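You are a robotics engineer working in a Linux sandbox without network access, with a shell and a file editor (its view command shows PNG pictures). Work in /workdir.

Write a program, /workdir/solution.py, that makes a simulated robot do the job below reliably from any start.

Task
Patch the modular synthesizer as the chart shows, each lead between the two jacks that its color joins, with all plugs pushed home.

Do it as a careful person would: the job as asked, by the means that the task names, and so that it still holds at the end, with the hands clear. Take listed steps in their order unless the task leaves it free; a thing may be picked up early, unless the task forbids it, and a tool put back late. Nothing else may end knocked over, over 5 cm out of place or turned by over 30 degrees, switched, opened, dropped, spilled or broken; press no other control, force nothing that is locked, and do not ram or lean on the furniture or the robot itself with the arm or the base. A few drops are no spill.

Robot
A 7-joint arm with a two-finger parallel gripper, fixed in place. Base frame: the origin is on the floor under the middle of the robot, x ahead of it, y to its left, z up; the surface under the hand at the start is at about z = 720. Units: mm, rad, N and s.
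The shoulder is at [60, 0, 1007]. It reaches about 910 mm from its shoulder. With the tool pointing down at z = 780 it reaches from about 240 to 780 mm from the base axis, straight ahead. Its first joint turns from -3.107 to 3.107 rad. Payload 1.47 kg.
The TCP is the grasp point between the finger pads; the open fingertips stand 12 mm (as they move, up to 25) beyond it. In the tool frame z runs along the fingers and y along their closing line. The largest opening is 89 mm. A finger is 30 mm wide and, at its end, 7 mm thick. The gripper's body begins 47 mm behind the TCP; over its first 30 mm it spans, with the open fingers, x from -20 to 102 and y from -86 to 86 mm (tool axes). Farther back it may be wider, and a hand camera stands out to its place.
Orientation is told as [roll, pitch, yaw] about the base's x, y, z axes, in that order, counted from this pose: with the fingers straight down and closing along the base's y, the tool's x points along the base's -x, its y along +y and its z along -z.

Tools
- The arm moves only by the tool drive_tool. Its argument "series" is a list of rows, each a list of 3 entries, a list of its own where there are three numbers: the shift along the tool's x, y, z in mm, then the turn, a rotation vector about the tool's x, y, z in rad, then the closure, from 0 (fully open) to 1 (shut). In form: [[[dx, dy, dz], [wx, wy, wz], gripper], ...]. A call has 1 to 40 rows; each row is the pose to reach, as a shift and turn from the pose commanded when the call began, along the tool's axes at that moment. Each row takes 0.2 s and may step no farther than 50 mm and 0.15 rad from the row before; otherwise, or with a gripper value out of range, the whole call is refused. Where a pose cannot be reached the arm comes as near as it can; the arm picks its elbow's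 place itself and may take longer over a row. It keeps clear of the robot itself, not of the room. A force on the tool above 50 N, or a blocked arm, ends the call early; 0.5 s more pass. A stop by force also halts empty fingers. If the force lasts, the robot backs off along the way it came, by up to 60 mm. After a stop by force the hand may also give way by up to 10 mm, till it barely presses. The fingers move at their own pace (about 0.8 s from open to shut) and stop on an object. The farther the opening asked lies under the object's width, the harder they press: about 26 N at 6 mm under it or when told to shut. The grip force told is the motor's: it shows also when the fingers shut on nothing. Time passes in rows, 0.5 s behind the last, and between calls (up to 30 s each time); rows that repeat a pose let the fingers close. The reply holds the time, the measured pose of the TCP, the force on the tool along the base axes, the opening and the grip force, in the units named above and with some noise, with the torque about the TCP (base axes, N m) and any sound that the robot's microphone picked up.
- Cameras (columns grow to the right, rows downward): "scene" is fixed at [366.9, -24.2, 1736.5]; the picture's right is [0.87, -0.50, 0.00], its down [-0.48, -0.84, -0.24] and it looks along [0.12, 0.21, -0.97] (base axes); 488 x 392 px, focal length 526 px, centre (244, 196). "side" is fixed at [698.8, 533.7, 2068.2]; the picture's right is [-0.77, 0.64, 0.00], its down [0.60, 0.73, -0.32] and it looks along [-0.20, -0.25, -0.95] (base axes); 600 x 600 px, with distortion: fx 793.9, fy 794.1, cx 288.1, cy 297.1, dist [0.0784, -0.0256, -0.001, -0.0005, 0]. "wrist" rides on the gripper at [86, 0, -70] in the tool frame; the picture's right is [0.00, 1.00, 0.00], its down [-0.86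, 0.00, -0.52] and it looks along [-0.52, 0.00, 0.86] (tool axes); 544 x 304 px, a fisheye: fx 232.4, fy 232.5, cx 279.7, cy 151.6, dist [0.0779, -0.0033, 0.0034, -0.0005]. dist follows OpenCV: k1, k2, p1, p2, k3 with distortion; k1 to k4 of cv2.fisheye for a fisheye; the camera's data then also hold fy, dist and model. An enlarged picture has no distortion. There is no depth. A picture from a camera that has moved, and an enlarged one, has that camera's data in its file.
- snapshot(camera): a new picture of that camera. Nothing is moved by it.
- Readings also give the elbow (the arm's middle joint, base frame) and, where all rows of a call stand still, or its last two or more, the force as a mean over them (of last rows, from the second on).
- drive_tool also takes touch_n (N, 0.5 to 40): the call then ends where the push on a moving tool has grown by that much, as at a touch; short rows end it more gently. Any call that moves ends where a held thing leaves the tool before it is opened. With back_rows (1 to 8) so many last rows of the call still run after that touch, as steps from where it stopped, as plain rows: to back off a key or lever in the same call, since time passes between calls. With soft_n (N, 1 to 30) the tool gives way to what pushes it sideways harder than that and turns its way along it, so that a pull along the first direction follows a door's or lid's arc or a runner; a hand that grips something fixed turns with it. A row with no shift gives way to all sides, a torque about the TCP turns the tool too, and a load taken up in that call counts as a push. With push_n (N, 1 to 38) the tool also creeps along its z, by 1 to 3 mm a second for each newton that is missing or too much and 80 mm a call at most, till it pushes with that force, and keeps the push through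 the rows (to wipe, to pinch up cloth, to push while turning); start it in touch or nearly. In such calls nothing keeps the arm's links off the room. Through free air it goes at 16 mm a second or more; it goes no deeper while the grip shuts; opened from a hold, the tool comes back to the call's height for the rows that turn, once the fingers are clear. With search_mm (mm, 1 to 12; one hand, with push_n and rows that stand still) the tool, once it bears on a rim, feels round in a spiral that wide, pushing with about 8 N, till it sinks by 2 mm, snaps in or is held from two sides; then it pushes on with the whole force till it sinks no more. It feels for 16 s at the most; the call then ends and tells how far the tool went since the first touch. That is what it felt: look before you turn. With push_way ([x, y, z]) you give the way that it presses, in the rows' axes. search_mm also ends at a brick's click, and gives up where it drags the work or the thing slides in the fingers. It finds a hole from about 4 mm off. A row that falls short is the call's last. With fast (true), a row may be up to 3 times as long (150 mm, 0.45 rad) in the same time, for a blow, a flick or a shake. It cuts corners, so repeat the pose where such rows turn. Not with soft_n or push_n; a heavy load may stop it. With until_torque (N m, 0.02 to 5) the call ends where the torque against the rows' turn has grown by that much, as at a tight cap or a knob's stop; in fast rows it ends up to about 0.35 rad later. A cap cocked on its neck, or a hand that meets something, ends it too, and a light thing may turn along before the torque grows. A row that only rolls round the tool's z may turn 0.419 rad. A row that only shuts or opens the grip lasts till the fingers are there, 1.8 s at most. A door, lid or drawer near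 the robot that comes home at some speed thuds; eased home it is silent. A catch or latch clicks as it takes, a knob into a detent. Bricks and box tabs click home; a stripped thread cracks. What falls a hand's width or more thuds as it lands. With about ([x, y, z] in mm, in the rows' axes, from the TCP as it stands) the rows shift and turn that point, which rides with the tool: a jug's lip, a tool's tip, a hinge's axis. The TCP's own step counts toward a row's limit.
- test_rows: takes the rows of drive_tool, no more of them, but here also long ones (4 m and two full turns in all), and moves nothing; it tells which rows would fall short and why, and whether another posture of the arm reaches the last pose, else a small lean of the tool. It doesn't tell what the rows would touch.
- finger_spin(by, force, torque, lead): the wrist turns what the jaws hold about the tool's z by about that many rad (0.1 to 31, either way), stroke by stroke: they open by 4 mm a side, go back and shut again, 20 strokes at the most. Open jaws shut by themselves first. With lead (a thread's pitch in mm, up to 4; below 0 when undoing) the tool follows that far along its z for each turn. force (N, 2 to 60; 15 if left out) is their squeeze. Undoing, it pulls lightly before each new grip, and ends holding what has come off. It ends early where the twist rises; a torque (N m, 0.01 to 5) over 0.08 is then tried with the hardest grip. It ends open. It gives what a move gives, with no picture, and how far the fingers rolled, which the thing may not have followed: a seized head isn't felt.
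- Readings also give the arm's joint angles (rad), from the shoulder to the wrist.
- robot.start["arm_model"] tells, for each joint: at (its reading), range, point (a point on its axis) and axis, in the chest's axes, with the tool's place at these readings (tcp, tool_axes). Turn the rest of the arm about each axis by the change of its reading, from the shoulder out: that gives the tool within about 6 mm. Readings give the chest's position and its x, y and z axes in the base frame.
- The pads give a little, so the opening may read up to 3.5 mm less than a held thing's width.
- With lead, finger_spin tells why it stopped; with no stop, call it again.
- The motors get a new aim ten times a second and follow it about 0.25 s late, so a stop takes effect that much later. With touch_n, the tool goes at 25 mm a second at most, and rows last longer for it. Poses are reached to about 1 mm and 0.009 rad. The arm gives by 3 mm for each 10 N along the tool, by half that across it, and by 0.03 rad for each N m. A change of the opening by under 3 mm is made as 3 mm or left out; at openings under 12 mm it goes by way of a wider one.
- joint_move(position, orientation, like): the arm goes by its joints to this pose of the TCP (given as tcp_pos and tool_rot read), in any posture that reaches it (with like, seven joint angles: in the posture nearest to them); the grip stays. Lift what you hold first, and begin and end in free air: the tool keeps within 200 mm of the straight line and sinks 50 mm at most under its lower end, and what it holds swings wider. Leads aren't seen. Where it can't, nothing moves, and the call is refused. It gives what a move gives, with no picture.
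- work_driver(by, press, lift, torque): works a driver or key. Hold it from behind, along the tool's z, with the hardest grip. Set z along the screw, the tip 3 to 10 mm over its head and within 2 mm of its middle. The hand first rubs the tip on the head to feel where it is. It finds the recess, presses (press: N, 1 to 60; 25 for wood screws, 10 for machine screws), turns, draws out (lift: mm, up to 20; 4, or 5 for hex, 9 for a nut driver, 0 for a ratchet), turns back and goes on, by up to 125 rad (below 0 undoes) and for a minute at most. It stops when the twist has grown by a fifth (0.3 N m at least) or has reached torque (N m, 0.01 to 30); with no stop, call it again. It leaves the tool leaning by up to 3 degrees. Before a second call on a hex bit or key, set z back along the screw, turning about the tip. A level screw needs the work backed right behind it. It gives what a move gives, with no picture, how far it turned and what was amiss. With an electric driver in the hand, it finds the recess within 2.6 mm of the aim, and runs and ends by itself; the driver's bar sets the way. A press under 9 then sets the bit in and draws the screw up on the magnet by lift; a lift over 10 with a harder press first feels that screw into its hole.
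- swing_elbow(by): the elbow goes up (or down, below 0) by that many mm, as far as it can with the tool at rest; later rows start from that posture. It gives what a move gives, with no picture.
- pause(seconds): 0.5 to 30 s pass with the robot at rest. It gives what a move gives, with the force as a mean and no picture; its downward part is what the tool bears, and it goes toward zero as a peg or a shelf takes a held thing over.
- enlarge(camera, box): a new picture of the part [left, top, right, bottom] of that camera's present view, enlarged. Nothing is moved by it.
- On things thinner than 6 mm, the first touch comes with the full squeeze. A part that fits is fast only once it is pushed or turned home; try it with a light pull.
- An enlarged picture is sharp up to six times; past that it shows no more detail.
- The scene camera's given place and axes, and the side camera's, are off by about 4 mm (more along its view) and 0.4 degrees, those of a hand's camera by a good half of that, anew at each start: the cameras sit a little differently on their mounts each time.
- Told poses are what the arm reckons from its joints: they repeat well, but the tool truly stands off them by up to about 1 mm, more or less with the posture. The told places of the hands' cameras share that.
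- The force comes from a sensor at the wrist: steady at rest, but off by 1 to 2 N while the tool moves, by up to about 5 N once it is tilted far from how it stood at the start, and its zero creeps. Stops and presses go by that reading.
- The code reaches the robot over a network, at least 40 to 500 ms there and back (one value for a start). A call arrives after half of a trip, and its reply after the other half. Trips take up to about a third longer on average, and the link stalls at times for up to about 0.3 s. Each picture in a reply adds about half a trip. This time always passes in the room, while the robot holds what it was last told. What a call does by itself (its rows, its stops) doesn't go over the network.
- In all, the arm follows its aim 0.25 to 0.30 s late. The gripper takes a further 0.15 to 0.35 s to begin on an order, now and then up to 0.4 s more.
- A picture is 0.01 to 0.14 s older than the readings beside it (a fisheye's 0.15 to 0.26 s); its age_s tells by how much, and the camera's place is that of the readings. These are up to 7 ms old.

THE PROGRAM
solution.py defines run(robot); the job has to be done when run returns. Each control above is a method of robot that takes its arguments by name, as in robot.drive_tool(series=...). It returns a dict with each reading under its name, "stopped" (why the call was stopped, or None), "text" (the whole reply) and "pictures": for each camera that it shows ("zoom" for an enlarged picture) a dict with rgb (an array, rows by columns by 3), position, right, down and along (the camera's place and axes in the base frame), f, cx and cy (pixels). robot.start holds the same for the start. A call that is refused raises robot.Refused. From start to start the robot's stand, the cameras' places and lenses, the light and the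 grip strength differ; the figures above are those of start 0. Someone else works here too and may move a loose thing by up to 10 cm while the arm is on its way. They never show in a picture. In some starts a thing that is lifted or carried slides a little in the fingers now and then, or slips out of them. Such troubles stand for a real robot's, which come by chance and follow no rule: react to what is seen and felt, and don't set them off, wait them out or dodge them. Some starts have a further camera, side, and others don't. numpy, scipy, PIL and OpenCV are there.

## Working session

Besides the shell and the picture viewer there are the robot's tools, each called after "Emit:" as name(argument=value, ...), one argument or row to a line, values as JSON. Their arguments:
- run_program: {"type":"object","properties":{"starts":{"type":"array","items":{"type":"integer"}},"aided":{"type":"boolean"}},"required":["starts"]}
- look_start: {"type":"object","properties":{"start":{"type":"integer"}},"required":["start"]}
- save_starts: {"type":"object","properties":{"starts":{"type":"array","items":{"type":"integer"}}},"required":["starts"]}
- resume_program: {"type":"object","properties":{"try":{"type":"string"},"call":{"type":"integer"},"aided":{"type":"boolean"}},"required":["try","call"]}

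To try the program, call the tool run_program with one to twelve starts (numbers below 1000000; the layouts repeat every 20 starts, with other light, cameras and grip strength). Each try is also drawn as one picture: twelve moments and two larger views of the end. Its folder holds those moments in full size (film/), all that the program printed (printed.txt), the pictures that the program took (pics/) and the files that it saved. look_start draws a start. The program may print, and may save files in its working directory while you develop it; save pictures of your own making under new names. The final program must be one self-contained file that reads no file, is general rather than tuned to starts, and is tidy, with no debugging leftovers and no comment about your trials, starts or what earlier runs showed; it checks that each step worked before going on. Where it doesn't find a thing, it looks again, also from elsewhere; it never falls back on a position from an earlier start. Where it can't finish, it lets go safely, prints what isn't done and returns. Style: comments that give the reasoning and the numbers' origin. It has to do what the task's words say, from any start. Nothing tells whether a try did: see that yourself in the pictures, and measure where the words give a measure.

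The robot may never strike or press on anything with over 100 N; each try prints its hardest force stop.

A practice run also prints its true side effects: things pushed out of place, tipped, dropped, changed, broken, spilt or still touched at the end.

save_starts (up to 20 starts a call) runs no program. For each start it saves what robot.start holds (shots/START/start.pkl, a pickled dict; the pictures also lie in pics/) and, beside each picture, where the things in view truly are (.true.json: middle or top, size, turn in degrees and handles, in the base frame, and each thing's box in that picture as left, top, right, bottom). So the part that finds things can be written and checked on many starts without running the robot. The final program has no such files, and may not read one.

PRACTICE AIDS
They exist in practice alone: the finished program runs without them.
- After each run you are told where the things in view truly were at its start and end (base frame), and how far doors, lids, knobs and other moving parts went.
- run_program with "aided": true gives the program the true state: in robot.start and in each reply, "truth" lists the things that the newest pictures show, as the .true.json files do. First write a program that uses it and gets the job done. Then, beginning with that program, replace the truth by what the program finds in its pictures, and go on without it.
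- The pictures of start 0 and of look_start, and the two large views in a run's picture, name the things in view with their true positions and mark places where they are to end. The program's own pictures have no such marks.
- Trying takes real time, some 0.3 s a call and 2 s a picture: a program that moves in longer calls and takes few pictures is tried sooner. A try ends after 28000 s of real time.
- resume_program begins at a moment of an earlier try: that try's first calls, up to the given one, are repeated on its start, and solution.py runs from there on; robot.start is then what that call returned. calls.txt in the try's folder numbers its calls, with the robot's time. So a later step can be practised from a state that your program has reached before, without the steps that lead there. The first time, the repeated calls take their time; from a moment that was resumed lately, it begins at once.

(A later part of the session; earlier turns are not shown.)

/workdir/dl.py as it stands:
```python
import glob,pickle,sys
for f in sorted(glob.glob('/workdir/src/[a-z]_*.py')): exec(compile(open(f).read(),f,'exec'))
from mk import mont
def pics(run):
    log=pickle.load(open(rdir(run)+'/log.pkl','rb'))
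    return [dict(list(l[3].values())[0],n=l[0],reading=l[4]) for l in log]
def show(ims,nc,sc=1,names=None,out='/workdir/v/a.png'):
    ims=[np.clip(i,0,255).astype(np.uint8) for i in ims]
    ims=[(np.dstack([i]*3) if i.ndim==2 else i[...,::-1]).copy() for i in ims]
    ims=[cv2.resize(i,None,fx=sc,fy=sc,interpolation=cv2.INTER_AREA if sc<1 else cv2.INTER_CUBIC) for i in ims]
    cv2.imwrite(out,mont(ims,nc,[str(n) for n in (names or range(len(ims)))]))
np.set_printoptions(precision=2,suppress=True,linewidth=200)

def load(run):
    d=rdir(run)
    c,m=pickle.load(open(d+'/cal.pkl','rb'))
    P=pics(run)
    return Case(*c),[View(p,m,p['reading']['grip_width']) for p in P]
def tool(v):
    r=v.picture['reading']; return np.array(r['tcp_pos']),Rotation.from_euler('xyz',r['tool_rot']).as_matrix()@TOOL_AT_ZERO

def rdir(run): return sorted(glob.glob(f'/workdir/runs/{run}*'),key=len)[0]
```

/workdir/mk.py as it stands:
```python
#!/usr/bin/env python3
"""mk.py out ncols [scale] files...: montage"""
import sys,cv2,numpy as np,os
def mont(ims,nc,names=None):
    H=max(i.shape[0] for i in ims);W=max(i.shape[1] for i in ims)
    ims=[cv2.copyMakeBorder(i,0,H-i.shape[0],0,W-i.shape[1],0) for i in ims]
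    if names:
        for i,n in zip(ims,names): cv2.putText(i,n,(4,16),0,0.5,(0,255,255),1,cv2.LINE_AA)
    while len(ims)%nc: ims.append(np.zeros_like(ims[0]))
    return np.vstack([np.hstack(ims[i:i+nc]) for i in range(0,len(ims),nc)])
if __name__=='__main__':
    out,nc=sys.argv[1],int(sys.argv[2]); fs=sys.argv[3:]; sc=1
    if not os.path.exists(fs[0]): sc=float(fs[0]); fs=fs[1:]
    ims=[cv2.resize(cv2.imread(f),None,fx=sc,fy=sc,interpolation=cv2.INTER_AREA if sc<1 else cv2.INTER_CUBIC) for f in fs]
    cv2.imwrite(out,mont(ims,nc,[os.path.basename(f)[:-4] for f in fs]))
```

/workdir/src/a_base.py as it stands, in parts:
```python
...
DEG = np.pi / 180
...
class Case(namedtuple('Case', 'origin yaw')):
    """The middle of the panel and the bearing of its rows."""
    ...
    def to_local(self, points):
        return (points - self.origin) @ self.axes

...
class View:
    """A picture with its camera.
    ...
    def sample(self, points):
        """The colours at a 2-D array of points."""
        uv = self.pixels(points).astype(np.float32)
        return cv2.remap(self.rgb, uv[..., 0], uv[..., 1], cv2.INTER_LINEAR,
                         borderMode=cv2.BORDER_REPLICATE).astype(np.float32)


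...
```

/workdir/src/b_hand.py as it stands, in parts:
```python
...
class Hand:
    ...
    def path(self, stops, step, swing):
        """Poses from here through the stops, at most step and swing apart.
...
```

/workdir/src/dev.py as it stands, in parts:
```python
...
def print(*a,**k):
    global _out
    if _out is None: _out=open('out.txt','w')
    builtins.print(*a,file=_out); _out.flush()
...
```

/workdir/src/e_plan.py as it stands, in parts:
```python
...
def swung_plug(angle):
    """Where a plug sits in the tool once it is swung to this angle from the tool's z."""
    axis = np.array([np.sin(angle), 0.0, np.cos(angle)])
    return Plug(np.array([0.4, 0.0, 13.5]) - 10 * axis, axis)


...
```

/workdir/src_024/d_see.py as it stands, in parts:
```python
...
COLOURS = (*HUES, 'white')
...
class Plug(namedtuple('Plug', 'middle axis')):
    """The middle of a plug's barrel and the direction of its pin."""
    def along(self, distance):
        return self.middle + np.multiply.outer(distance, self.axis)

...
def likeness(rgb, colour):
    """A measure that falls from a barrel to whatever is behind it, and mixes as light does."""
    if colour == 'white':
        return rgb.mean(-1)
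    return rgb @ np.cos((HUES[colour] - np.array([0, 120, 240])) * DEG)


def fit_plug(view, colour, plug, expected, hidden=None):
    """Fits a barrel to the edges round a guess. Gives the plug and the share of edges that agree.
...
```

```bash
cd /workdir && awk '/===== yellow \(2, 1\)/,/===== white/' runs/025_start5/out.txt | grep -v ' test ' | sed "s/, 'push_way': [^}]*//" | cut -c1-210 | awk '/^T in/{p=1} p' | head -42; grep -h ^miss runs/025_start[04]/out.txt | head -12; grep -h '^case ' runs/025_start[0149]/out.txt | tr '\n' ';'
```

```text
T in (-1.0,13.5) 18
   #128 shift n=3  t=266.9 p=[ 0.   8.4 28.5] F=[-0.3  0.   0.1] w=25.4 q=[ 0.9  0.5 -0.2  1.9  0.4  0.4  2.5]  
   #129 move n=6  t=269.1 p=[-0.2 11.2 65. ] F=[-0.4 -0.1 -0.6] w=25.4 q=[ 0.9  0.6 -0.3  1.5  0.2  1.   2.7]  
   #130 shift n=3  t=271.3 p=[-0.2 11.5 67. ] F=[-0.2  0.   1.4] w=8.6 q=[ 0.9  0.6 -0.3  1.5  0.2  1.   2.7]  
   #131 enlarge pic29 _dev
T boot 796.0 1
   #132 shift n=11 {'push_n': 8, 'soft_n': 1} t=275.2 p=[-0.2 11.2 66.9] F=[-1.1 -0.6  7.3] w=8.6 q=[ 0.9  0.6 -0.3  1.6  0.2  1.   2.7]  
push 8 9.9 8.6 
   #133 shift n=11 {'push_n': 22, 'soft_n': 1} t=278.4 p=[-0.5 10.9 56.9] F=[-1.9 -1.1 16.9] w=8.6 q=[ 0.9  0.6 -0.3  1.6  0.2  1.   2.7] snap 
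push 22 -0.1 8.6 snap
   #134 shift n=9 {'push_n': 2, 'soft_n': 1} t=281.2 p=[-0.2  9.8 56.8] F=[1.7 1.7 5.3] w=8.6 q=[ 0.9  0.6 -0.3  1.6  0.2  1.   2.7]  
   #135 shift n=3  t=283.3 p=[-0.2  9.  55.1] F=[-0.3  0.3  0.2] w=25.4 q=[ 0.9  0.6 -0.3  1.6  0.2  1.   2.7]  
   #136 shift n=14 {'touch_n': 4} t=285.1 p=[ 0.1  9.6 67.8] F=[ 0.1  0.1 -0.3] w=25.4 q=[ 0.9  0.6 -0.3  1.6  0.2  1.   2.7]  stopped in row 5: the force on the tool changed by as much as was aske
leave stopped in row 5: the force on the tool changed by as much as was asked; the commanded pose now lies on the row's line, as far along as the tool got snap
   #137 enlarge pic30 _dev
T home 786.0 0
   #138 move n=5  t=287.9 p=[ -0.3   9.2 199.5] F=[-0.2  0.1 -0.1] w=25.4 q=[ 0.9  0.5 -0.4  1.3  0.2  1.3  2.8]  
   #139 tidy_posture n=0  t=292.2 p=[  -0.3 -120.3  220.6] F=[-0.4  0.2 -0.1] w=25.4 q=[ 0.7  0.  -0.   1.9 -0.   1.2 -0. ]  
   #141 move n=6  t=294.9 p=[ -6.4 -74.2 249.8] F=[-0.2  0.3  0.2] w=25.4 q=[ 0.7 -0.  -0.   2.  -0.   0.9  0. ]  
   #142 enlarge pic31 look
case moved [-0.7  0.3] -0.0
   #144 move n=12  t=299.8 p=[ 312.  -159.7  205.5] F=[ 0.2 -0.3 -0.1] w=25.4 q=[ 0.4  0.2 -0.3  1.9  0.1  0.8 -0.1]  
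   #145 enlarge pic32 look
loose r(-352,-109,-43;-90) g(-211,-109,-44;-90) g(-257,-109,-45;-90) b(258,-109,-43;-87) b(212,-109,-43;-89) w(-93,-113,-44;-180) w(-97,-159,-56;-180)
   #147 move n=12  t=304.6 p=[  -8.3 -203.8  207.4] F=[-0.5  0.2 -0.1] w=25.4 q=[ 0.6 -0.4  0.   2.5  0.   0.8 -0. ]  
   #148 enlarge pic33 look
loose r(-352,-109,-43;-90) g(-211,-109,-44;-90) g(-257,-109,-45;-90) b(258,-109,-43;-87) b(212,-109,-43;-89) w(-94,-113,-46;-180) w(-98,-159,-55;-180)
   #150 move n=10  t=309.1 p=[-245.2 -139.8  207.7] F=[-0.2  0.2  0.1] w=25.4 q=[ 0.9 -0.1  0.3  2.2  0.1  0.8 -0. ]  
   #151 enlarge pic34 look
loose r(-352,-109,-54;-146) g(-211,-109,-49;-90) g(-257,-109,-46;-90) b(258,-109,-43;-87) b(212,-109,-43;-89) w(-92,-114,-46;-179) w(-98,-159,-55;-180)
   #153 move n=16  t=314.8 p=[ 235.2 -135.2  208.8] F=[ 0.2 -0.4  0.1] w=25.4 q=[ 0.4  0.1 -0.2  2.   0.   0.8 -0. ]  
   #154 enlarge pic35 look
loose r(-352,-109,-54;-146) y(215,10,-41;-50) g(-211,-109,-49;-90) g(-257,-109,-46;-90) b(257,-109,-46;-87) b(212,-109,-47;-90) w(-92,-114,-46;-179) w(-98,-159,-55;-180)
===== yellow (0, 0)
   #155 move n=21  t=320.9 p=[211.   16.6  31.5] F=[-0.1 -0.1 -0.2] w=25.4 q=[ 0.6  0.9 -0.3  1.2  0.3  1.1  1.9]  
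   #156 enlarge pic36 close_look
close [215.4  10.7 -40.9] -50.3 -1.7
   #157 move n=6  t=323.9 p=[222.4   1.9 -18.3] F=[-0.5  0.2  0.1] w=25.4 q=[ 0.5  0.9 -0.3  1.3  0.3  1.   1.9]  
   #158 shift n=12 {'touch_n': 2.5} t=326.1 p=[222.5   1.9 -21.1] F=[-0.8  0.2  0.9] w=25.4 q=[ 0.5  0.9 -0.3  1.3  0.3  1.   1.9]  stopped in row 6: the force on the tool changed by as much as was aske
ground 3.9
   #159 shift n=2  t=327.5 p=[222.7   2.  -20.1] F=[-0.3 -0.2  0. ] w=25.4 q=[ 0.5  0.9 -0.3  1.3  0.3  1.   1.9]  
   #160 shift n=3  t=329.7 p=[222.7   2.1 -20.1] F=[-0.4  0.1  0.1] w=14.0 q=[ 0.5  0.9 -0.3  1.3  0.3  1.   1.9]  
miss [-1.2 -4.7  2.5] [  8.    3.4 -10.4]
miss [ 0.7  0.3 -5.3] [ 5.4  0.2 -1.4]
miss [-2.2  4.4  3.7] [  6.9  -2.  -10.3]
miss [ 0.3 -0.3 -4.9] [ 7.5 -0.2 -0.9]
miss [-1.2 -3.6  1.9] [ 6.7  3.  -8.9]
miss [ 0.2  0.3 -4.3] [ 6.   0.2 -1.9]
miss [-1.3 -3.8  3.5] [  7.2   3.2 -10.1]
miss [ 0.7  0.7 -5.6] [ 5.8 -0.5 -1.4]
miss [-2.1  3.8  2.8] [ 7.1 -1.4 -9.6]
miss [-0.6  0.9 -3.1] [ 8.1 -1.2 -1.4]
miss [-1.5 -5.7  6.5] [  8.9   0.8 -15. ]
miss [-0.  -1.8 -5.5] [ 6.7 -1.2 -4.5]
case moved [0.2 0.2] 0.0;case [-0.8 -0.7];case moved [0.3 0.7] 0.0;case [ 0.3 -0.8];case moved [-0.2  0.8] 0.0;case [-0.3 -0.5];case moved [0.7 0.8] 0.0;case [-0.7  0.8];case moved [ 0.7 -0.8] 0.0;case [ 0.2 -0.7];case moved [-0.3  0.7] -0.0;case moved [-0.3 -0.2] 0.0;case [0.8 0.2];case moved [-0.7 -0.1] 0.0;case moved [-0.2  0.3] 0.0;case [ 0.7 -0.8];case moved [-0.3  0.7] -0.0;case [-0.2 -0. ];case moved [-0.2 -0.2] 0.0;case [ 1.  -0.3];case moved [-0.8  0.2] 0.0;case moved [-0.3 -0.2] 0.0;case [ 0.2 -0.3];case moved [-0.3  0.7] 0.0;case [ 0.7 -0.3];case moved [-0.7  0.1] 0.0;case [0.8 0.3];case moved [-0.3 -0.3] 0.0;case [-0.3  1.2];case moved [-0.2 -1.3] -0.0;case [ 1.2 -0.2];case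 moved [-1.2  0.6] -0.0;case moved [-0.2 -0.2] -0.0;case [ 0.7 -0.3];case moved [-0.2  0.2] -0.0;case [ 0.8 -0.3];case moved [-0.8  0.7] 0.0;case [-0.2 -0.8];case moved [0.  0.7] 0.0;case [-0.2  0.7];case moved [ 0.2 -1.2] -0.0;case [-0.2 -0.2];case moved [0.3 0.7] 0.0;case [ 0.7 -0.8];case moved [-0.7  0.3] -0.0;
```

View /workdir/runs/025_start5/film.png

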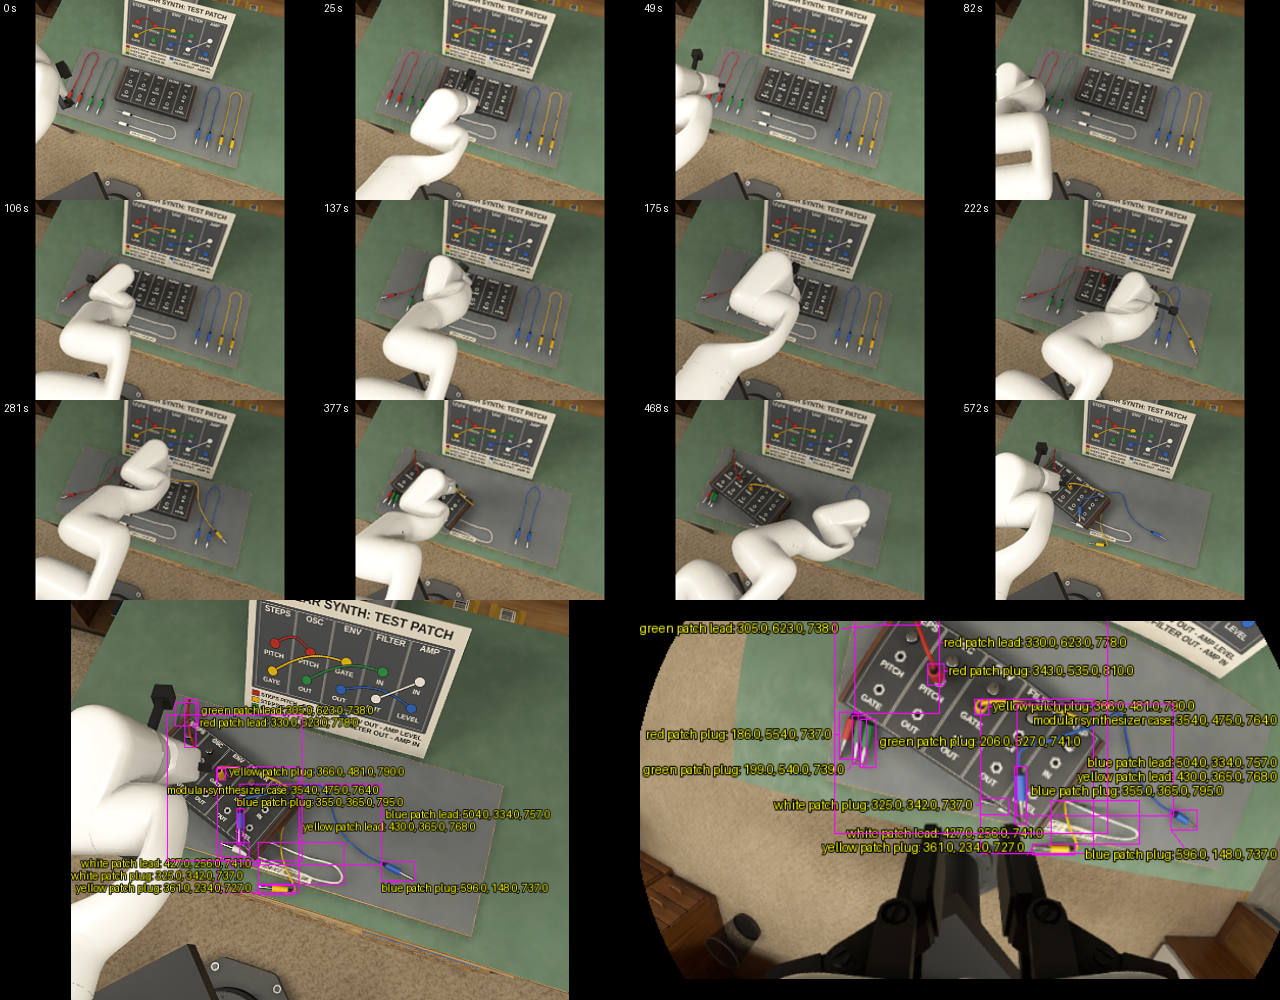

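```bash
cd /workdir && awk '/===== yellow \(0, 0\)/,/TROUBLE/' runs/025_start5/out.txt | grep -v ' test ' | sed "s/, 'push_way': [^}]*//" | cut -c1-170 | sed -n '10,32p'; python3 -c "
from dl import *
c,V=load('025_start5')
for i,v in enumerate(V[28:46]):
    r=v.picture['reading']; tr=[t for t in r['truth'] if 'synth' in t['name']]
    print(i+28,r['label'],r['t'],tr and (tr[0]['centre'],tr[0]['yaw']))
"
```

```text
   #161 enlarge pic37 _dev
T picked (-1.6,19.0) 90
   #162 move n=14  t=334.4 p=[162.5 -55.2  36.6] F=[ 0.3 -0.7  1.3] w=14.0 q=[ 0.8  0.5 -0.4  1.9 -0.2  0.7  1.5]  
   #163 move n=2  t=335.8 p=[162.8 -55.2  36.2] F=[ 0.2 -0.5  1.7] w=14.0 q=[ 0.8  0.5 -0.4  1.9 -0.2  0.7  1.5]  
   #164 move n=2  t=337.2 p=[161.2 -54.4  35.4] F=[0.2 0.1 1.3] w=14.0 q=[ 0.8  0.5 -0.4  1.9 -0.2  0.7  1.5]  
   #165 move n=2  t=338.7 p=[162.8 -55.   35.7] F=[0.1 0.4 1.2] w=14.0 q=[ 0.8  0.5 -0.4  1.9 -0.2  0.7  1.5]  
   #166 shift n=7  t=341.1 p=[166.9 -54.6  27.2] F=[-4.5 -1.9 11.9] w=14.0 q=[ 0.8  0.6 -0.4  1.9 -0.2  0.7  1.5]  
   #167 shift n=16  t=345.3 p=[176.8 -51.6   3.8] F=[ 3.1 -0.6 13.9] w=13.7 q=[ 0.8  0.6 -0.3  1.8 -0.2  0.6  1.5]  
miss [-2.8  3.4  4.7] [  7.2  -1.8 -12.2]
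   #168 shift n=4  t=347.1 p=[177.7 -55.1  -6.1] F=[ 3.5 -3.3  6.9] w=13.7 q=[ 0.8  0.6 -0.3  1.9 -0.2  0.6  1.5]  
miss [-0.2 -0.1 -4.9] [ 6.9 -0.1 -4.8]
   #169 shift n=3  t=348.7 p=[182.5 -55.3  -7.5] F=[0.  0.2 0.1] w=13.7 q=[ 0.8  0.6 -0.3  1.8 -0.2  0.6  1.5]  
   #170 shift n=5  t=350.7 p=[167.5 -56.   35.1] F=[ 0.2 -0.1 -0.6] w=13.7 q=[ 0.8  0.5 -0.4  1.9 -0.2  0.7  1.5]  
   #171 enlarge pic38 _dev
T swung (0.4,14.2) 26
guess 15.4
yaw -70 bend 86
   #173 move n=25  t=357.9 p=[-126.7   18.8  197.7] F=[10.1 -8.  -5.3] w=13.7 q=[ 1.1  0.3 -0.2  1.7  0.2  0.9  2.8]  
   #174 snapshot pic39 insert
case None
   #175 move n=9  t=361.6 p=[-123.9  -39.1   75.4] F=[ 0.1 -0.7 -0.3] w=13.7 q=[ 1.1  0.3 -0.3  2.1  0.3  0.5  2.7]  
   #176 enlarge pic40 _dev
T hover (1.3,14.7) 28
28 in yellow 263.7 ([523.0, 382.0, 759.0], -45.0)
29 boot yellow 271.3 ([523.0, 382.0, 759.0], -45.0)
30 home yellow 285.1 ([523.0, 382.0, 759.0], -45.0)
31 overview 294.9 ([523.0, 382.0, 759.0], -45.0)
32 look 299.8 ([523.0, 382.0, 759.0], -45.0)
33 look 304.6 ([523.0, 382.0, 759.0], -45.0)
34 look 309.1 ([523.0, 382.0, 759.0], -45.0)
35 look 314.8 ([523.0, 382.0, 759.0], -45.0)
36 close_look 320.9 ([523.0, 382.0, 759.0], -45.0)
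37 picked yellow 329.7 ([523.0, 382.0, 759.0], -45.0)
38 swung yellow 350.7 ([523.0, 382.0, 759.0], -45.0)
39 above yellow 357.9 ([453.0, 442.0, 836.0], -43.0)
40 hover yellow 361.6 ([357.0, 467.0, 764.0], -65.0)
41 touch yellow 372.4 ([359.0, 467.0, 765.0], -65.0)
42 overview 392.8 []
43 look 397.2 ([355.0, 470.0, 764.0], -65.0)
44 look 400.8 ([355.0, 470.0, 764.0], -65.0)
45 look 405.3 ([355.0, 470.0, 764.0], -65.0)
```

```bash
cd /workdir && python3 -c "
from dl import *
c,V=load('025_start5')
I=[31,32,35,36,38,39]
show([cv2.resize(V[i].rgb,(544,544)) if V[i].rgb.shape[0]==544 else np.pad(V[i].rgb,((0,240),(0,0),(0,0))) for i in I],3,0.9,I)
for i in I:
    print(i,[ (t['name'][:12],np.round(c.to_local(np.array(t['centre']))),t.get('tilt')) for t in V[i].picture['reading']['truth'] if 'yellow patch plug' in t['name']])
"
```

```text
31 [('yellow patch', array([151., 126.,   6.]), 0), ('yellow patch', array([361., 196., -39.]), 90)]
32 [('yellow patch', array([151., 126.,   6.]), 0), ('yellow patch', array([361., 196., -39.]), 90)]
35 [('yellow patch', array([151., 126.,   6.]), 0), ('yellow patch', array([361., 196., -39.]), 90)]
36 [('yellow patch', array([151., 126.,   6.]), 0), ('yellow patch', array([361., 196., -39.]), 90)]
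38 [('yellow patch', array([151., 126.,   6.]), 0), ('yellow patch', array([336., 124.,  22.]), 46)]
39 [('yellow patch', array([52., 81., 79.]), 32), ('yellow patch', array([ 28.,  90., 184.]), 13)]
```

View /workdir/v/a.png

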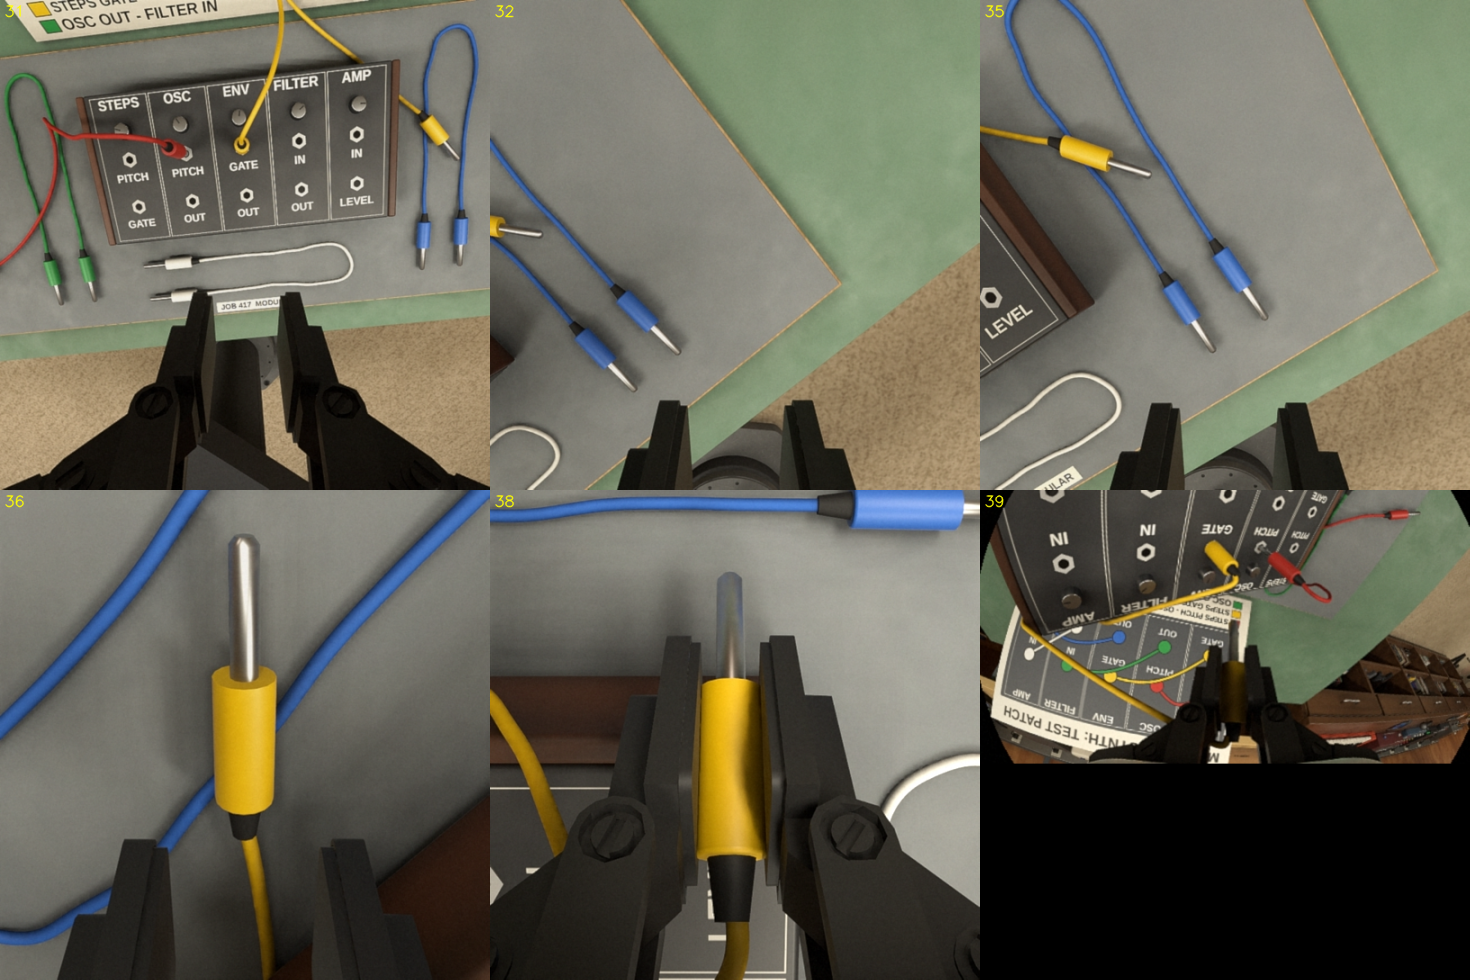

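```bash
cd /workdir && awk '/TROUBLE the red/,/^touch/' runs/025_start5/out.txt | sed "s/, 'push_way': [^}]*//" | cut -c1-150 | head -52 | grep -v -e enlarge -e 'test None'; grep -c . runs/025_start5/calls.txt; grep -n -i -e slid -e slip -e moved runs/025_start*/calls.txt runs/025_start*/printed.txt | head
```

```text
TROUBLE the red plug did not snap into jack (1, 1)
   #85 shift n=3  t=169.4 p=[-59.3   6.7 152.2] F=[-0.1 -0.2 -0.2] w=25.0 q=[ 0.6  0.5  0.3  1.5 -0.1  1.2 -2.7]  
   #86 move n=3  t=171.1 p=[-59.8   6.8 199.9] F=[-0.3  0.4 -0.1] w=25.0 q=[ 0.6  0.5  0.3  1.4 -0.1  1.3 -2.7]  
   #87 tidy_posture n=0  t=175.3 p=[   0.2 -120.3  220. ] F=[-0.2 -0.1 -0.1] w=25.0 q=[0.6 0.  0.  1.9 0.  1.2 0. ]  
   #89 move n=6  t=178.0 p=[ -6.6 -74.4 250.8] F=[ 0.3 -0.2  0.3] w=25.0 q=[ 0.6 -0.   0.1  2.   0.   0.9 -0. ]  
case moved [-0.2  0.7] -0.0
   #92 move n=11  t=182.7 p=[ 290.3 -161.1  203.3] F=[ 0.3 -0.7  0.2] w=25.0 q=[ 0.3  0.1 -0.2  2.   0.   0.8 -0. ]  
loose r(-352,-109,-43;-90) y(353,-109,-43;-90) y(308,-109,-43;-90) g(-211,-109,-44;-90) g(-257,-109,-45;-90) b(257,-109,-44;-90) b(212,-109,-44;-90) w
===== yellow (2, 1)
   #94 move n=19  t=188.4 p=[ 305.8 -110.7  145.2] F=[-0.6 -0.1 -0.1] w=25.0 q=[ 0.5  0.6 -0.5  1.4  0.2  1.2  2. ]  
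   #95 move n=7  t=190.9 p=[ 308.2 -103.1   29.4] F=[-0.2 -0.2  0. ] w=25.0 q=[ 0.5  0.7 -0.5  1.6  0.4  0.9  2.3]  
close [ 308.1 -109.2  -44. ] -90.0 -1.1
   #97 move n=6  t=193.8 p=[ 307.4 -123.8  -18.1] F=[-0.4  0.2  0. ] w=25.0 q=[ 0.5  0.8 -0.4  1.7  0.4  0.8  2.2]  
   #98 move n=2  t=195.2 p=[ 308.2 -121.8  -18. ] F=[-0.1  0.   0. ] w=25.0 q=[ 0.5  0.8 -0.4  1.7  0.4  0.8  2.2]  
   #99 move n=2  t=196.7 p=[ 308.4 -122.8  -17.8] F=[ 0.1  0.  -0.1] w=25.0 q=[ 0.5  0.7 -0.4  1.7  0.4  0.8  2.2]  
   #100 shift n=12 {'touch_n': 2.5} t=199.5 p=[ 307.8 -122.9  -24.9] F=[-0.5  0.2  0.6] w=25.0 q=[ 0.5  0.8 -0.4  1.7  0.4  0.8  2.2]  stopped in row 
ground 0.1
   #101 shift n=2  t=200.9 p=[ 308.  -123.   -24.1] F=[-0.1  0.3  0.1] w=25.0 q=[ 0.5  0.8 -0.4  1.7  0.4  0.8  2.2]  
   #102 shift n=3  t=203.1 p=[ 308.  -122.8  -24.2] F=[-0.2  0.   0.1] w=14.0 q=[ 0.5  0.8 -0.4  1.7  0.4  0.8  2.2]  
T picked (-4.4,18.9) 90
   #104 move n=19  t=208.6 p=[162.2 -54.9  36.9] F=[ 0.3 -0.3  0.8] w=14.0 q=[ 0.8  0.5 -0.3  1.9 -0.3  0.7  1.5]  
   #105 move n=2  t=210.1 p=[162.  -54.8  36.1] F=[0.4 0.1 0.9] w=14.0 q=[ 0.8  0.5 -0.3  1.9 -0.3  0.7  1.5]  
   #106 shift n=7  t=212.5 p=[166.6 -54.9  25.3] F=[-2.7 -0.6  8.3] w=14.0 q=[ 0.8  0.6 -0.3  1.9 -0.3  0.7  1.5]  
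   #107 shift n=16  t=216.7 p=[176.8 -52.4   0.9] F=[ 4.8 -1.3  9.4] w=14.0 q=[ 0.8  0.6 -0.3  1.8 -0.3  0.6  1.5]  
miss [-1.8  2.6  2. ] [ 7.3 -2.5 -7.4]
   #108 shift n=3  t=218.3 p=[177.7 -56.8  -5.9] F=[ 3.9 -4.2  3.5] w=14.0 q=[ 0.7  0.6 -0.3  1.8 -0.3  0.6  1.5]  
miss [-0.2 -1.8 -4.7] [ 6.6  0.2 -1.3]
   #109 shift n=2  t=219.7 p=[181.8 -55.2  -4.5] F=[ 0.   0.1 -0.3] w=14.0 q=[ 0.7  0.6 -0.3  1.8 -0.3  0.6  1.5]  
   #110 shift n=4  t=221.6 p=[165.9 -55.7  38. ] F=[-0.1  0.1 -0.2] w=14.0 q=[ 0.8  0.5 -0.3  1.8 -0.3  0.7  1.5]  
T swung (-0.7,13.7) 23
guess 15.7
yaw -80 bend 106
   #113 move n=23  t=228.4 p=[  0.4   8.9 134.3] F=[-0.1  0.  -0.1] w=14.0 q=[ 0.9  0.4 -0.3  1.8  0.3  0.7  2.7]  
   #114 snapshot pic25 insert
case [ 0.7 -0.3]
   #115 move n=5  t=231.2 p=[ 1.2  7.8 74.1] F=[-0.3  0.  -0.3] w=14.0 q=[ 0.9  0.4 -0.3  1.9  0.3  0.6  2.6]  
T hover (-2.0,13.2) 23
   #117 move n=4  t=233.8 p=[ 0.1  9.5 54.3] F=[-0.1 -0.2 -0.1] w=14.0 q=[ 0.9  0.5 -0.3  1.9  0.4  0.5  2.6]  
   #118 move n=2  t=235.2 p=[ 0.4  8.3 54.1] F=[-0.4 -0.1 -0.1] w=14.0 q=[ 0.9  0.5 -0.3  1.9  0.4  0.5  2.6]  
   #119 shift n=19 {'touch_n': 3} t=238.1 p=[ 0.7  8.9 48. ] F=[-0.3  0.1  0.4] w=14.0 q=[ 0.9  0.5 -0.2  1.9  0.4  0.5  2.6]  stopped in row 9: the f
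touch [-0.4  0.2 -1.1] 16.0
287
```

```bash
cd /workdir && python3 -c "
from dl import *
for run in ('025_start5','025_start0'):
  c,V=load(run); c=Case(np.array([t['centre'] for t in V[0].picture['reading']['truth'] if 'synth' in t['name']][0])+[0,0,21],-np.pi/4)
  for i in range(20,33):
    r=V[i].picture['reading']
    print(i,r['label'],r['t'],[ (np.round(c.to_local(np.array(t['centre']))).tolist(),t.get('tilt')) for t in r['truth'] if 'yellow patch plug' in t['name']])
"; ls runs/025_start5/film | head -20
```

```text
20 overview 178.0 [([308.0, -119.0, -43.0], 90), ([353.0, -120.0, -43.0], 90)]
21 look 182.7 [([308.0, -119.0, -43.0], 90), ([353.0, -120.0, -43.0], 90)]
22 close_look 190.9 [([308.0, -119.0, -43.0], 90), ([353.0, -120.0, -43.0], 90)]
23 picked yellow 203.1 [([308.0, -119.0, -43.0], 90), ([353.0, -120.0, -43.0], 90)]
24 swung yellow 221.6 [([170.0, -56.0, 25.0], 43), ([359.0, -116.0, -43.0], 90)]
25 above yellow 228.4 [([1.0, 13.0, 122.0], 7), ([303.0, -95.0, -43.0], 86)]
26 hover yellow 231.2 [([1.0, 13.0, 62.0], 8), ([304.0, -93.0, -43.0], 88)]
27 touch yellow 240.3 [([-0.0, 16.0, 32.0], 7), ([305.0, -93.0, -43.0], 88)]
28 in yellow 263.7 [([-0.0, 13.0, 16.0], 1), ([304.0, -92.0, -43.0], 88)]
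29 boot yellow 271.3 [([-0.0, 13.0, 16.0], 1), ([303.0, -93.0, -43.0], 89)]
30 home yellow 285.1 [([1.0, 12.0, 6.0], 0), ([303.0, -93.0, -43.0], 89)]
31 overview 294.9 [([1.0, 12.0, 6.0], 0), ([222.0, 3.0, -39.0], 90)]
32 look 299.8 [([1.0, 12.0, 6.0], 0), ([222.0, 3.0, -39.0], 90)]
20 overview 138.9 [([308.0, -120.0, -43.0], 90), ([353.0, -120.0, -43.0], 90)]
21 look 142.1 [([308.0, -120.0, -43.0], 90), ([353.0, -120.0, -43.0], 90)]
22 close_look 148.7 [([308.0, -120.0, -43.0], 90), ([353.0, -120.0, -43.0], 90)]
23 picked yellow 156.1 [([308.0, -120.0, -43.0], 90), ([353.0, -120.0, -43.0], 90)]
24 swung yellow 171.4 [([172.0, -54.0, 25.0], 46), ([359.0, -116.0, -43.0], 90)]
25 above yellow 176.8 [([1.0, 12.0, 123.0], 11), ([297.0, -91.0, -43.0], 86)]
26 hover yellow 178.6 [([1.0, 12.0, 62.0], 11), ([298.0, -90.0, -43.0], 88)]
27 touch yellow 184.3 [([1.0, 13.0, 35.0], 11), ([298.0, -89.0, -43.0], 88)]
28 in yellow 202.2 [([-1.0, 19.0, 30.0], 13), ([298.0, -89.0, -43.0], 88)]
29 boot yellow 216.3 [([-18.0, 4.0, 7.0], 90), ([298.0, -88.0, -43.0], 88)]
30 home yellow 221.6 [([-18.0, 4.0, 7.0], 90), ([298.0, -88.0, -43.0], 88)]
31 overview 229.6 [([-18.0, 4.0, 7.0], 90), ([298.0, -88.0, -43.0], 88)]
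32 look 232.4 [([-18.0, 4.0, 7.0], 90), ([298.0, -88.0, -43.0], 88)]
00_0s.png
01_25s.png
02_49s.png
03_82s.png
04_106s.png
05_137s.png
06_175s.png
07_222s.png
08_281s.png
09_377s.png
10_468s.png
11_572s.png
```

```bash
cd /workdir && python3 -c "
from dl import *
c,V=load('025_start5')
I=[28,29,30]
show([V[i].rgb for i in I],3,1,I)
"
```

```text
(no output)
```

View /workdir/v/a.png

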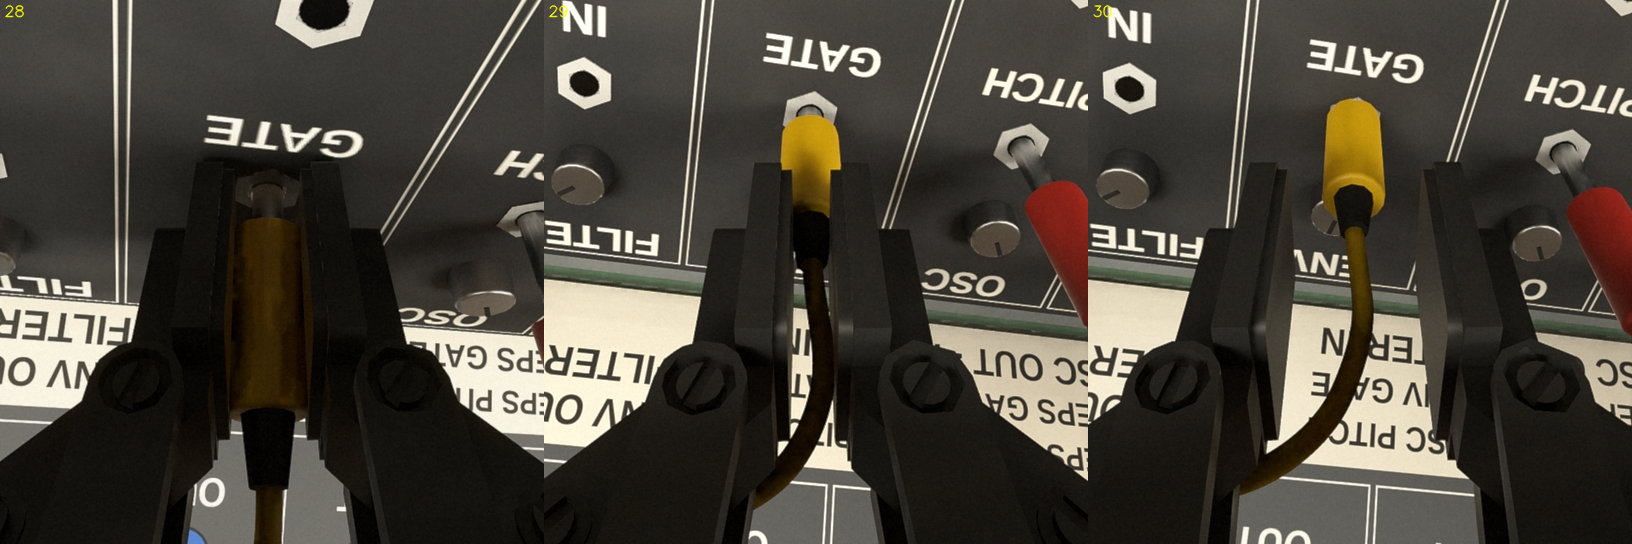

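```bash
cd /workdir && cat > hd.py <<'E'
from dl import *
import os,re
def held_set(runs):
    D=[]
    for run in runs:
        c,V=load(run)
        T=re.findall(r'pic(\d+) _dev\nT (\w+) \((.*),(.*)\) (\S+)',open(rdir(run)+'/out.txt').read())
        for i,l,x,z,a in T:
            v=V[int(i)]; r=v.picture['reading']
            if r['grip_width']<12 or r['grip_width']>15: continue
            D.append((run,int(i),l,r['label'].split()[-1],v,np.array([float(x),float(z),float(a)])))
    return D
E
cat > t2.py <<'E'
from hd import *
runs=[os.path.basename(d) for d in sorted(glob.glob('runs/02[45]_start*'))]
D=held_set(runs)
pickle.dump([(a,b,c,d,v.picture,v.position,v.axes,t) for a,b,c,d,v,t in D],open('held.pkl','wb'))
print(len(D))
H=[d for d in D if d[2]=='hover']
ims=[]
for d in H[::2][:24]:
    im=d[4].rgb[:,190:354].astype(float); ims.append(255*(im/255)**0.6)
show(ims,12,0.9,[f'{d[5][2]:.0f}' for d in H[::2][:24]])
E
python3 t2.py
```

```text
242
```

View /workdir/v/a.png

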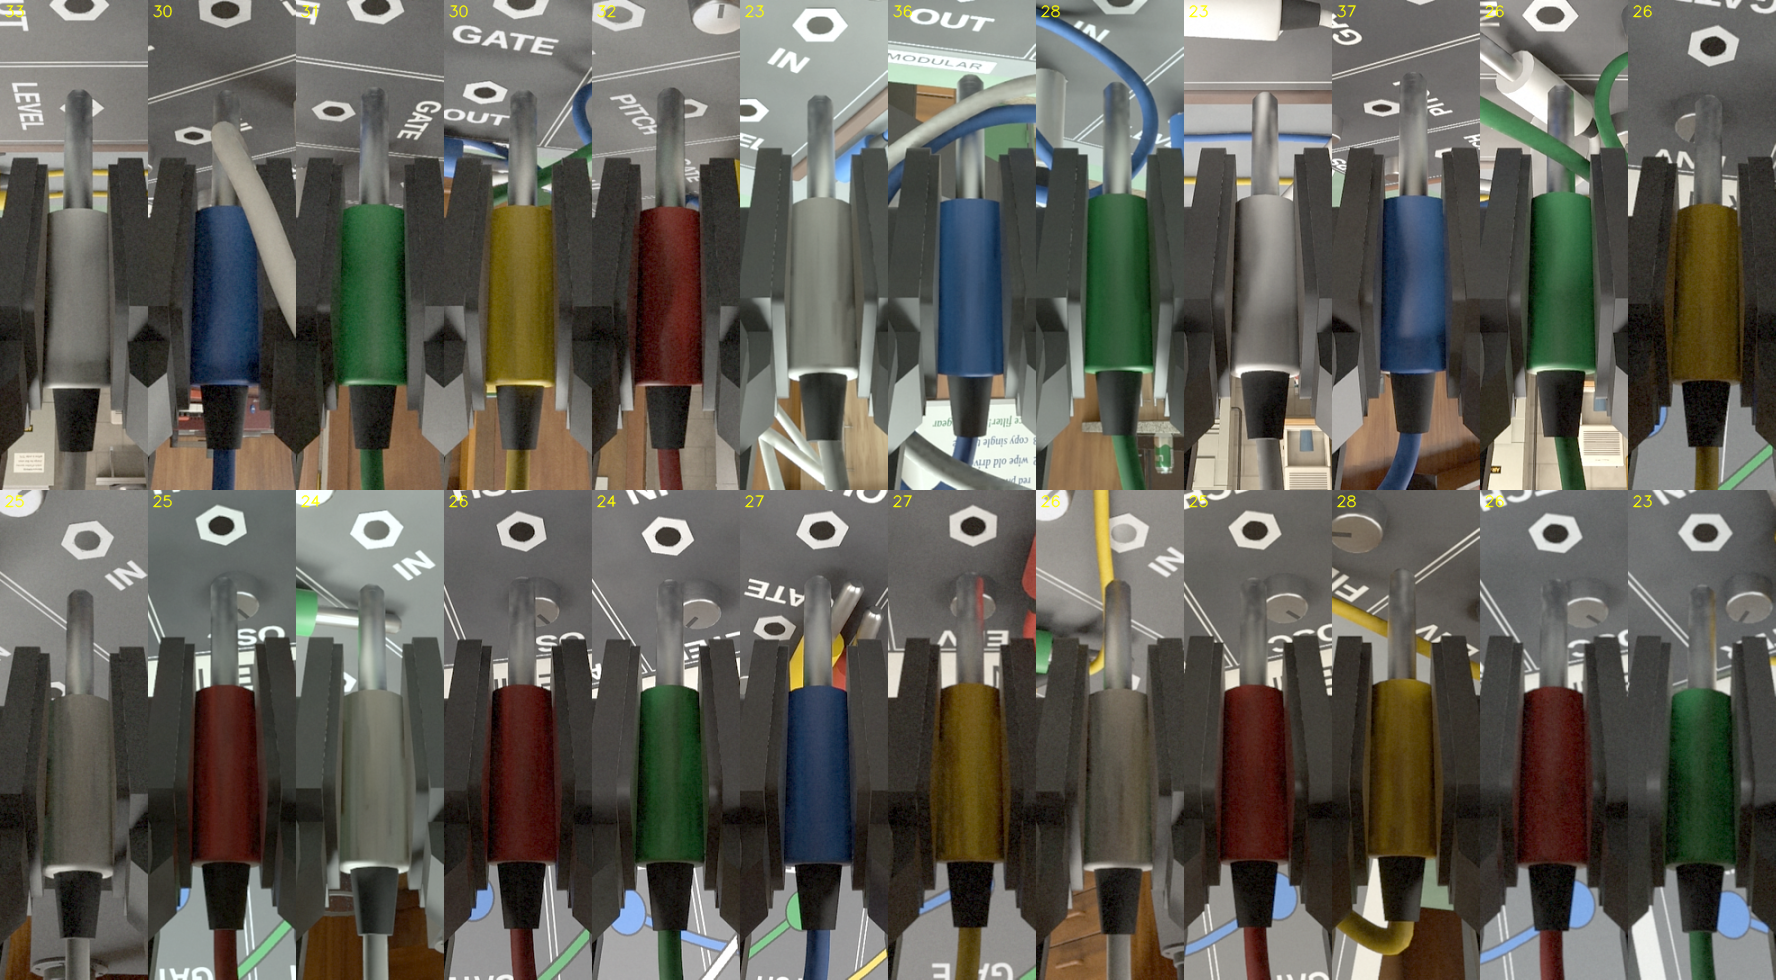

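```bash
cd /workdir && cat > t3.py <<'E'
from hd import *
def getD():
    D=[]
    for a,b,c,d,p,pos,ax,t in pickle.load(open('held.pkl','rb')):
        v=View(p); v.position,v.axes=pos,ax
        P,R=tool(v); v.position=(pos-P)@R; v.axes=R.T@ax   # tool frame
        D.append((a,b,c,d,v,t))
    return D
D=getD()
if __name__=='__main__':
  Y=np.array([0,1.,0])
  def expected(plug):
    a=np.arctan2(plug.axis[0],plug.axis[2]); c=plug.along(10.); n=np.cross(Y,plug.axis); e=c-[0.4,0,13.5]
    return [(np.r_[Y,0,0,0],plug.middle[1],1.0),(np.r_[0,0,0,np.cross(plug.axis,Y)],plug.axis[1],0.02),
            (np.r_[n,np.cross(10*plug.axis,n)],e@n,1.0),(np.r_[plug.axis,0,0,0],e@plug.axis,3.0),(np.r_[0,0,0,Y],a-26*DEG,8*DEG)]
  rows=[]
  for run,i,l,col,v,t in D:
    if l=='picked': continue
    p,ag=fit_plug(v,col,swung_plug(26*DEG),expected)
    c=p.along(10.); a=np.arctan2(p.axis[0],p.axis[2])/DEG
    rows.append((l,col,run,c[0]-t[0],c[2]-t[1],a-t[2],ag,t[2]))
  for key,vals in ((0,('swung','hover','touch','in')),(1,COLOURS),(2,sorted({r[2] for r in rows}))):
    for val in vals:
        E=np.array([r[3:] for r in rows if r[key]==val and (key==0 or r[0] in('swung','hover'))])
        print(val,len(E),'med',np.median(E,0),'sd',E.std(0))
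E
python3 t3.py
```

```text
swung 51 med [-0.03  0.6   4.2   0.78 26.  ] sd [0.79 0.65 4.06 0.07 3.44]
hover 50 med [-0.16 -0.05  1.49  0.6  26.  ] sd [1.37 1.28 7.64 0.1  3.41]
touch 43 med [-0.07 -0.    1.92  0.62 26.  ] sd [1.29 1.28 7.47 0.11 3.23]
in 47 med [-0.23  0.4   1.45  0.6  27.  ] sd [1.1  0.88 6.14 0.1  3.63]
red 14 med [ 0.16 -0.19  4.22  0.72 26.  ] sd [0.52 0.61 6.2  0.11 2.47]
yellow 17 med [-0.17  0.58  1.54  0.72 26.  ] sd [1.08 1.19 9.02 0.1  3.15]
green 22 med [-0.44  0.64  2.32  0.74 27.  ] sd [0.82 0.69 3.86 0.1  2.19]
blue 24 med [-0.68  0.42  0.43  0.74 27.  ] sd [0.73 0.91 3.99 0.11 4.33]
white 24 med [ 0.63  0.05  7.56  0.62 24.  ] sd [1.3  1.12 5.92 0.12 3.61]
024_start0 18 med [-1.02 -0.29 -1.38  0.72 30.  ] sd [0.53 0.57 2.46 0.11 2.36]
024_start1 12 med [-0.29  0.61  1.61  0.69 27.5 ] sd [0.44 0.43 4.8  0.13 3.98]
024_start2 13 med [ 0.04  0.83  2.19  0.72 26.  ] sd [1.18 0.87 5.84 0.15 4.68]
025_start0 10 med [-0.19  0.11  3.95  0.74 26.  ] sd [0.82 0.78 3.75 0.12 1.6 ]
025_start1 8 med [ 0.01  0.27  4.67  0.68 25.  ] sd [1.96 1.31 4.22 0.09 1.58]
025_start2 10 med [-0.45  0.66  4.15  0.71 25.5 ] sd [0.79 0.53 5.15 0.1  1.2 ]
025_start4 10 med [ 0.33  0.47  3.18  0.75 26.5 ] sd [ 0.98  1.49 10.03  0.1   1.1 ]
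025_start5 8 med [ 0.5   0.3   1.66  0.66 23.  ] sd [1.12 1.3  7.8  0.09 2.45]
025_start9 12 med [ 0.92  0.14  6.93  0.66 23.  ] sd [0.72 1.32 7.5  0.11 1.26]
```

```bash
cd /workdir && cat > t4.py <<'E'
from t3 import *
Y=np.array([0,1.,0])
def edge(v,ang,ys,f,sign,rng=115):
    # ang: sight angles from tool z (towards -x); returns best edge
    pts=np.array([v.position[0],0,v.position[2]])+rng*np.stack([-np.sin(ang),0*ang,np.cos(ang)],-1)
    prof=f(v.sample(pts[:,None]+np.outer(ys,Y))).mean(1)
    g=sign*np.gradient(gaussian_filter1d(prof,2.5))
    k=g[5:-5].argmax()+5; w=np.maximum(g[k-4:k+5]-0.5*g[k],0)
    return w@ang[k-4:k+5]/w.sum()/DEG
def sight(v,p): d=p-v.position; return np.arctan2(-d[0],d[2])
def feats(v,col):
    p=swung_plug(26*DEG); n=np.array([p.axis[2],0,-p.axis[0]])
    span=np.arange(-1.6,1.6,0.04)*DEG
    lg=lambda c: np.log(c.max(-1)+8)
    rear=edge(v,sight(v,p.along(-16.)+6*n)+span,np.linspace(-2.5,2.5,9),lg,-1)
    boot=edge(v,sight(v,p.along(-26.)+3*n)+span,np.linspace(-1.2,1.2,5),lg,1)
    front=edge(v,sight(v,p.along(16.)+5*n)+span,np.r_[np.linspace(-5.2,-4,4),np.linspace(4,5.2,4)],lambda c:likeness(c,col),1,rng=118)
    return rear,boot,front
def model(v,t):
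    ax=np.array([np.sin(t[2]*DEG),0,np.cos(t[2]*DEG)]); p=Plug(np.array([t[0],0,t[1]])-10*ax,ax); n=np.array([ax[2],0,-ax[0]])
    return np.array([sight(v,p.along(-16.)+6*n),sight(v,p.along(-26.)+3*n),sight(v,p.along(16.)+5*n)])/DEG
if __name__=='__main__':
  R=[];K=[]
  for run,i,l,col,v,t in D:
    if l=='picked' or col=='white': continue
    f=np.array(feats(v,col)); m=model(v,t); m0=model(v,[0.4,13.5,26])
    R.append(np.r_[f-m,f-m0,t]); K.append((run,l))
  R=np.array(R); ok=np.abs(R[:,:3]-np.median(R[:,:3],0)).max(1)<0.8
  print(ok.mean(),R[ok,:3].mean(0),R[ok,:3].std(0))
  for run in sorted({k[0] for k in K}):
    s=ok&np.array([k[0]==run for k in K]); print(run,R[s,:3].mean(0),R[s,:3].std(0),(R[s,0]-R[s,2]).std().round(3))
  X=np.c_[R[ok,3:6],np.ones(ok.sum())]
  for j,nm in ((6,'x'),(7,'z'),(8,'a')):
    w=np.linalg.lstsq(X,R[ok,j],rcond=None)[0]; print(nm,w,R[ok,j].std(),(X@w-R[ok,j]).std())
  v=D[1][4]
  for t in ([1.4,13.5,26],[.4,14.5,26],[.4,13.5,31]): print(model(v,t)-model(v,[.4,13.5,26]))
E
python3 t4.py
```

```text
0.9452054794520548 [0.23 0.09 0.  ] [0.29 0.29 0.31]
024_start0 [0.61 0.47 0.31] [0.17 0.15 0.27] 0.197
024_start1 [ 0.13  0.   -0.11] [0.15 0.16 0.17] 0.079
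024_start2 [-0.06 -0.19 -0.27] [0.21 0.17 0.18] 0.138
025_start0 [0.5  0.36 0.23] [0.22 0.2  0.2 ] 0.09
025_start1 [0.3  0.12 0.18] [0.16 0.14 0.19] 0.107
025_start2 [0.27 0.12 0.13] [0.18 0.17 0.22] 0.108
025_start4 [0.18 0.05 0.02] [0.17 0.15 0.23] 0.103
025_start5 [-0.02 -0.18 -0.28] [0.23 0.22 0.21] 0.079
025_start9 [ 0.05 -0.1  -0.26] [0.21 0.21 0.24] 0.069
x [ 1.61  0.06 -2.4  -0.12] 0.7338758948402074 0.5957398251661116
z [ 0.84 -1.75  0.26 13.48] 0.46231429737443314 0.3523774221719752
a [ 23.7  -19.9   -4.46  21.91] 3.269906961274544 0.920647385595127
[-0.29 -0.25 -0.36]
[-0.42 -0.44 -0.31]
[0.38 0.14 0.1 ]
```

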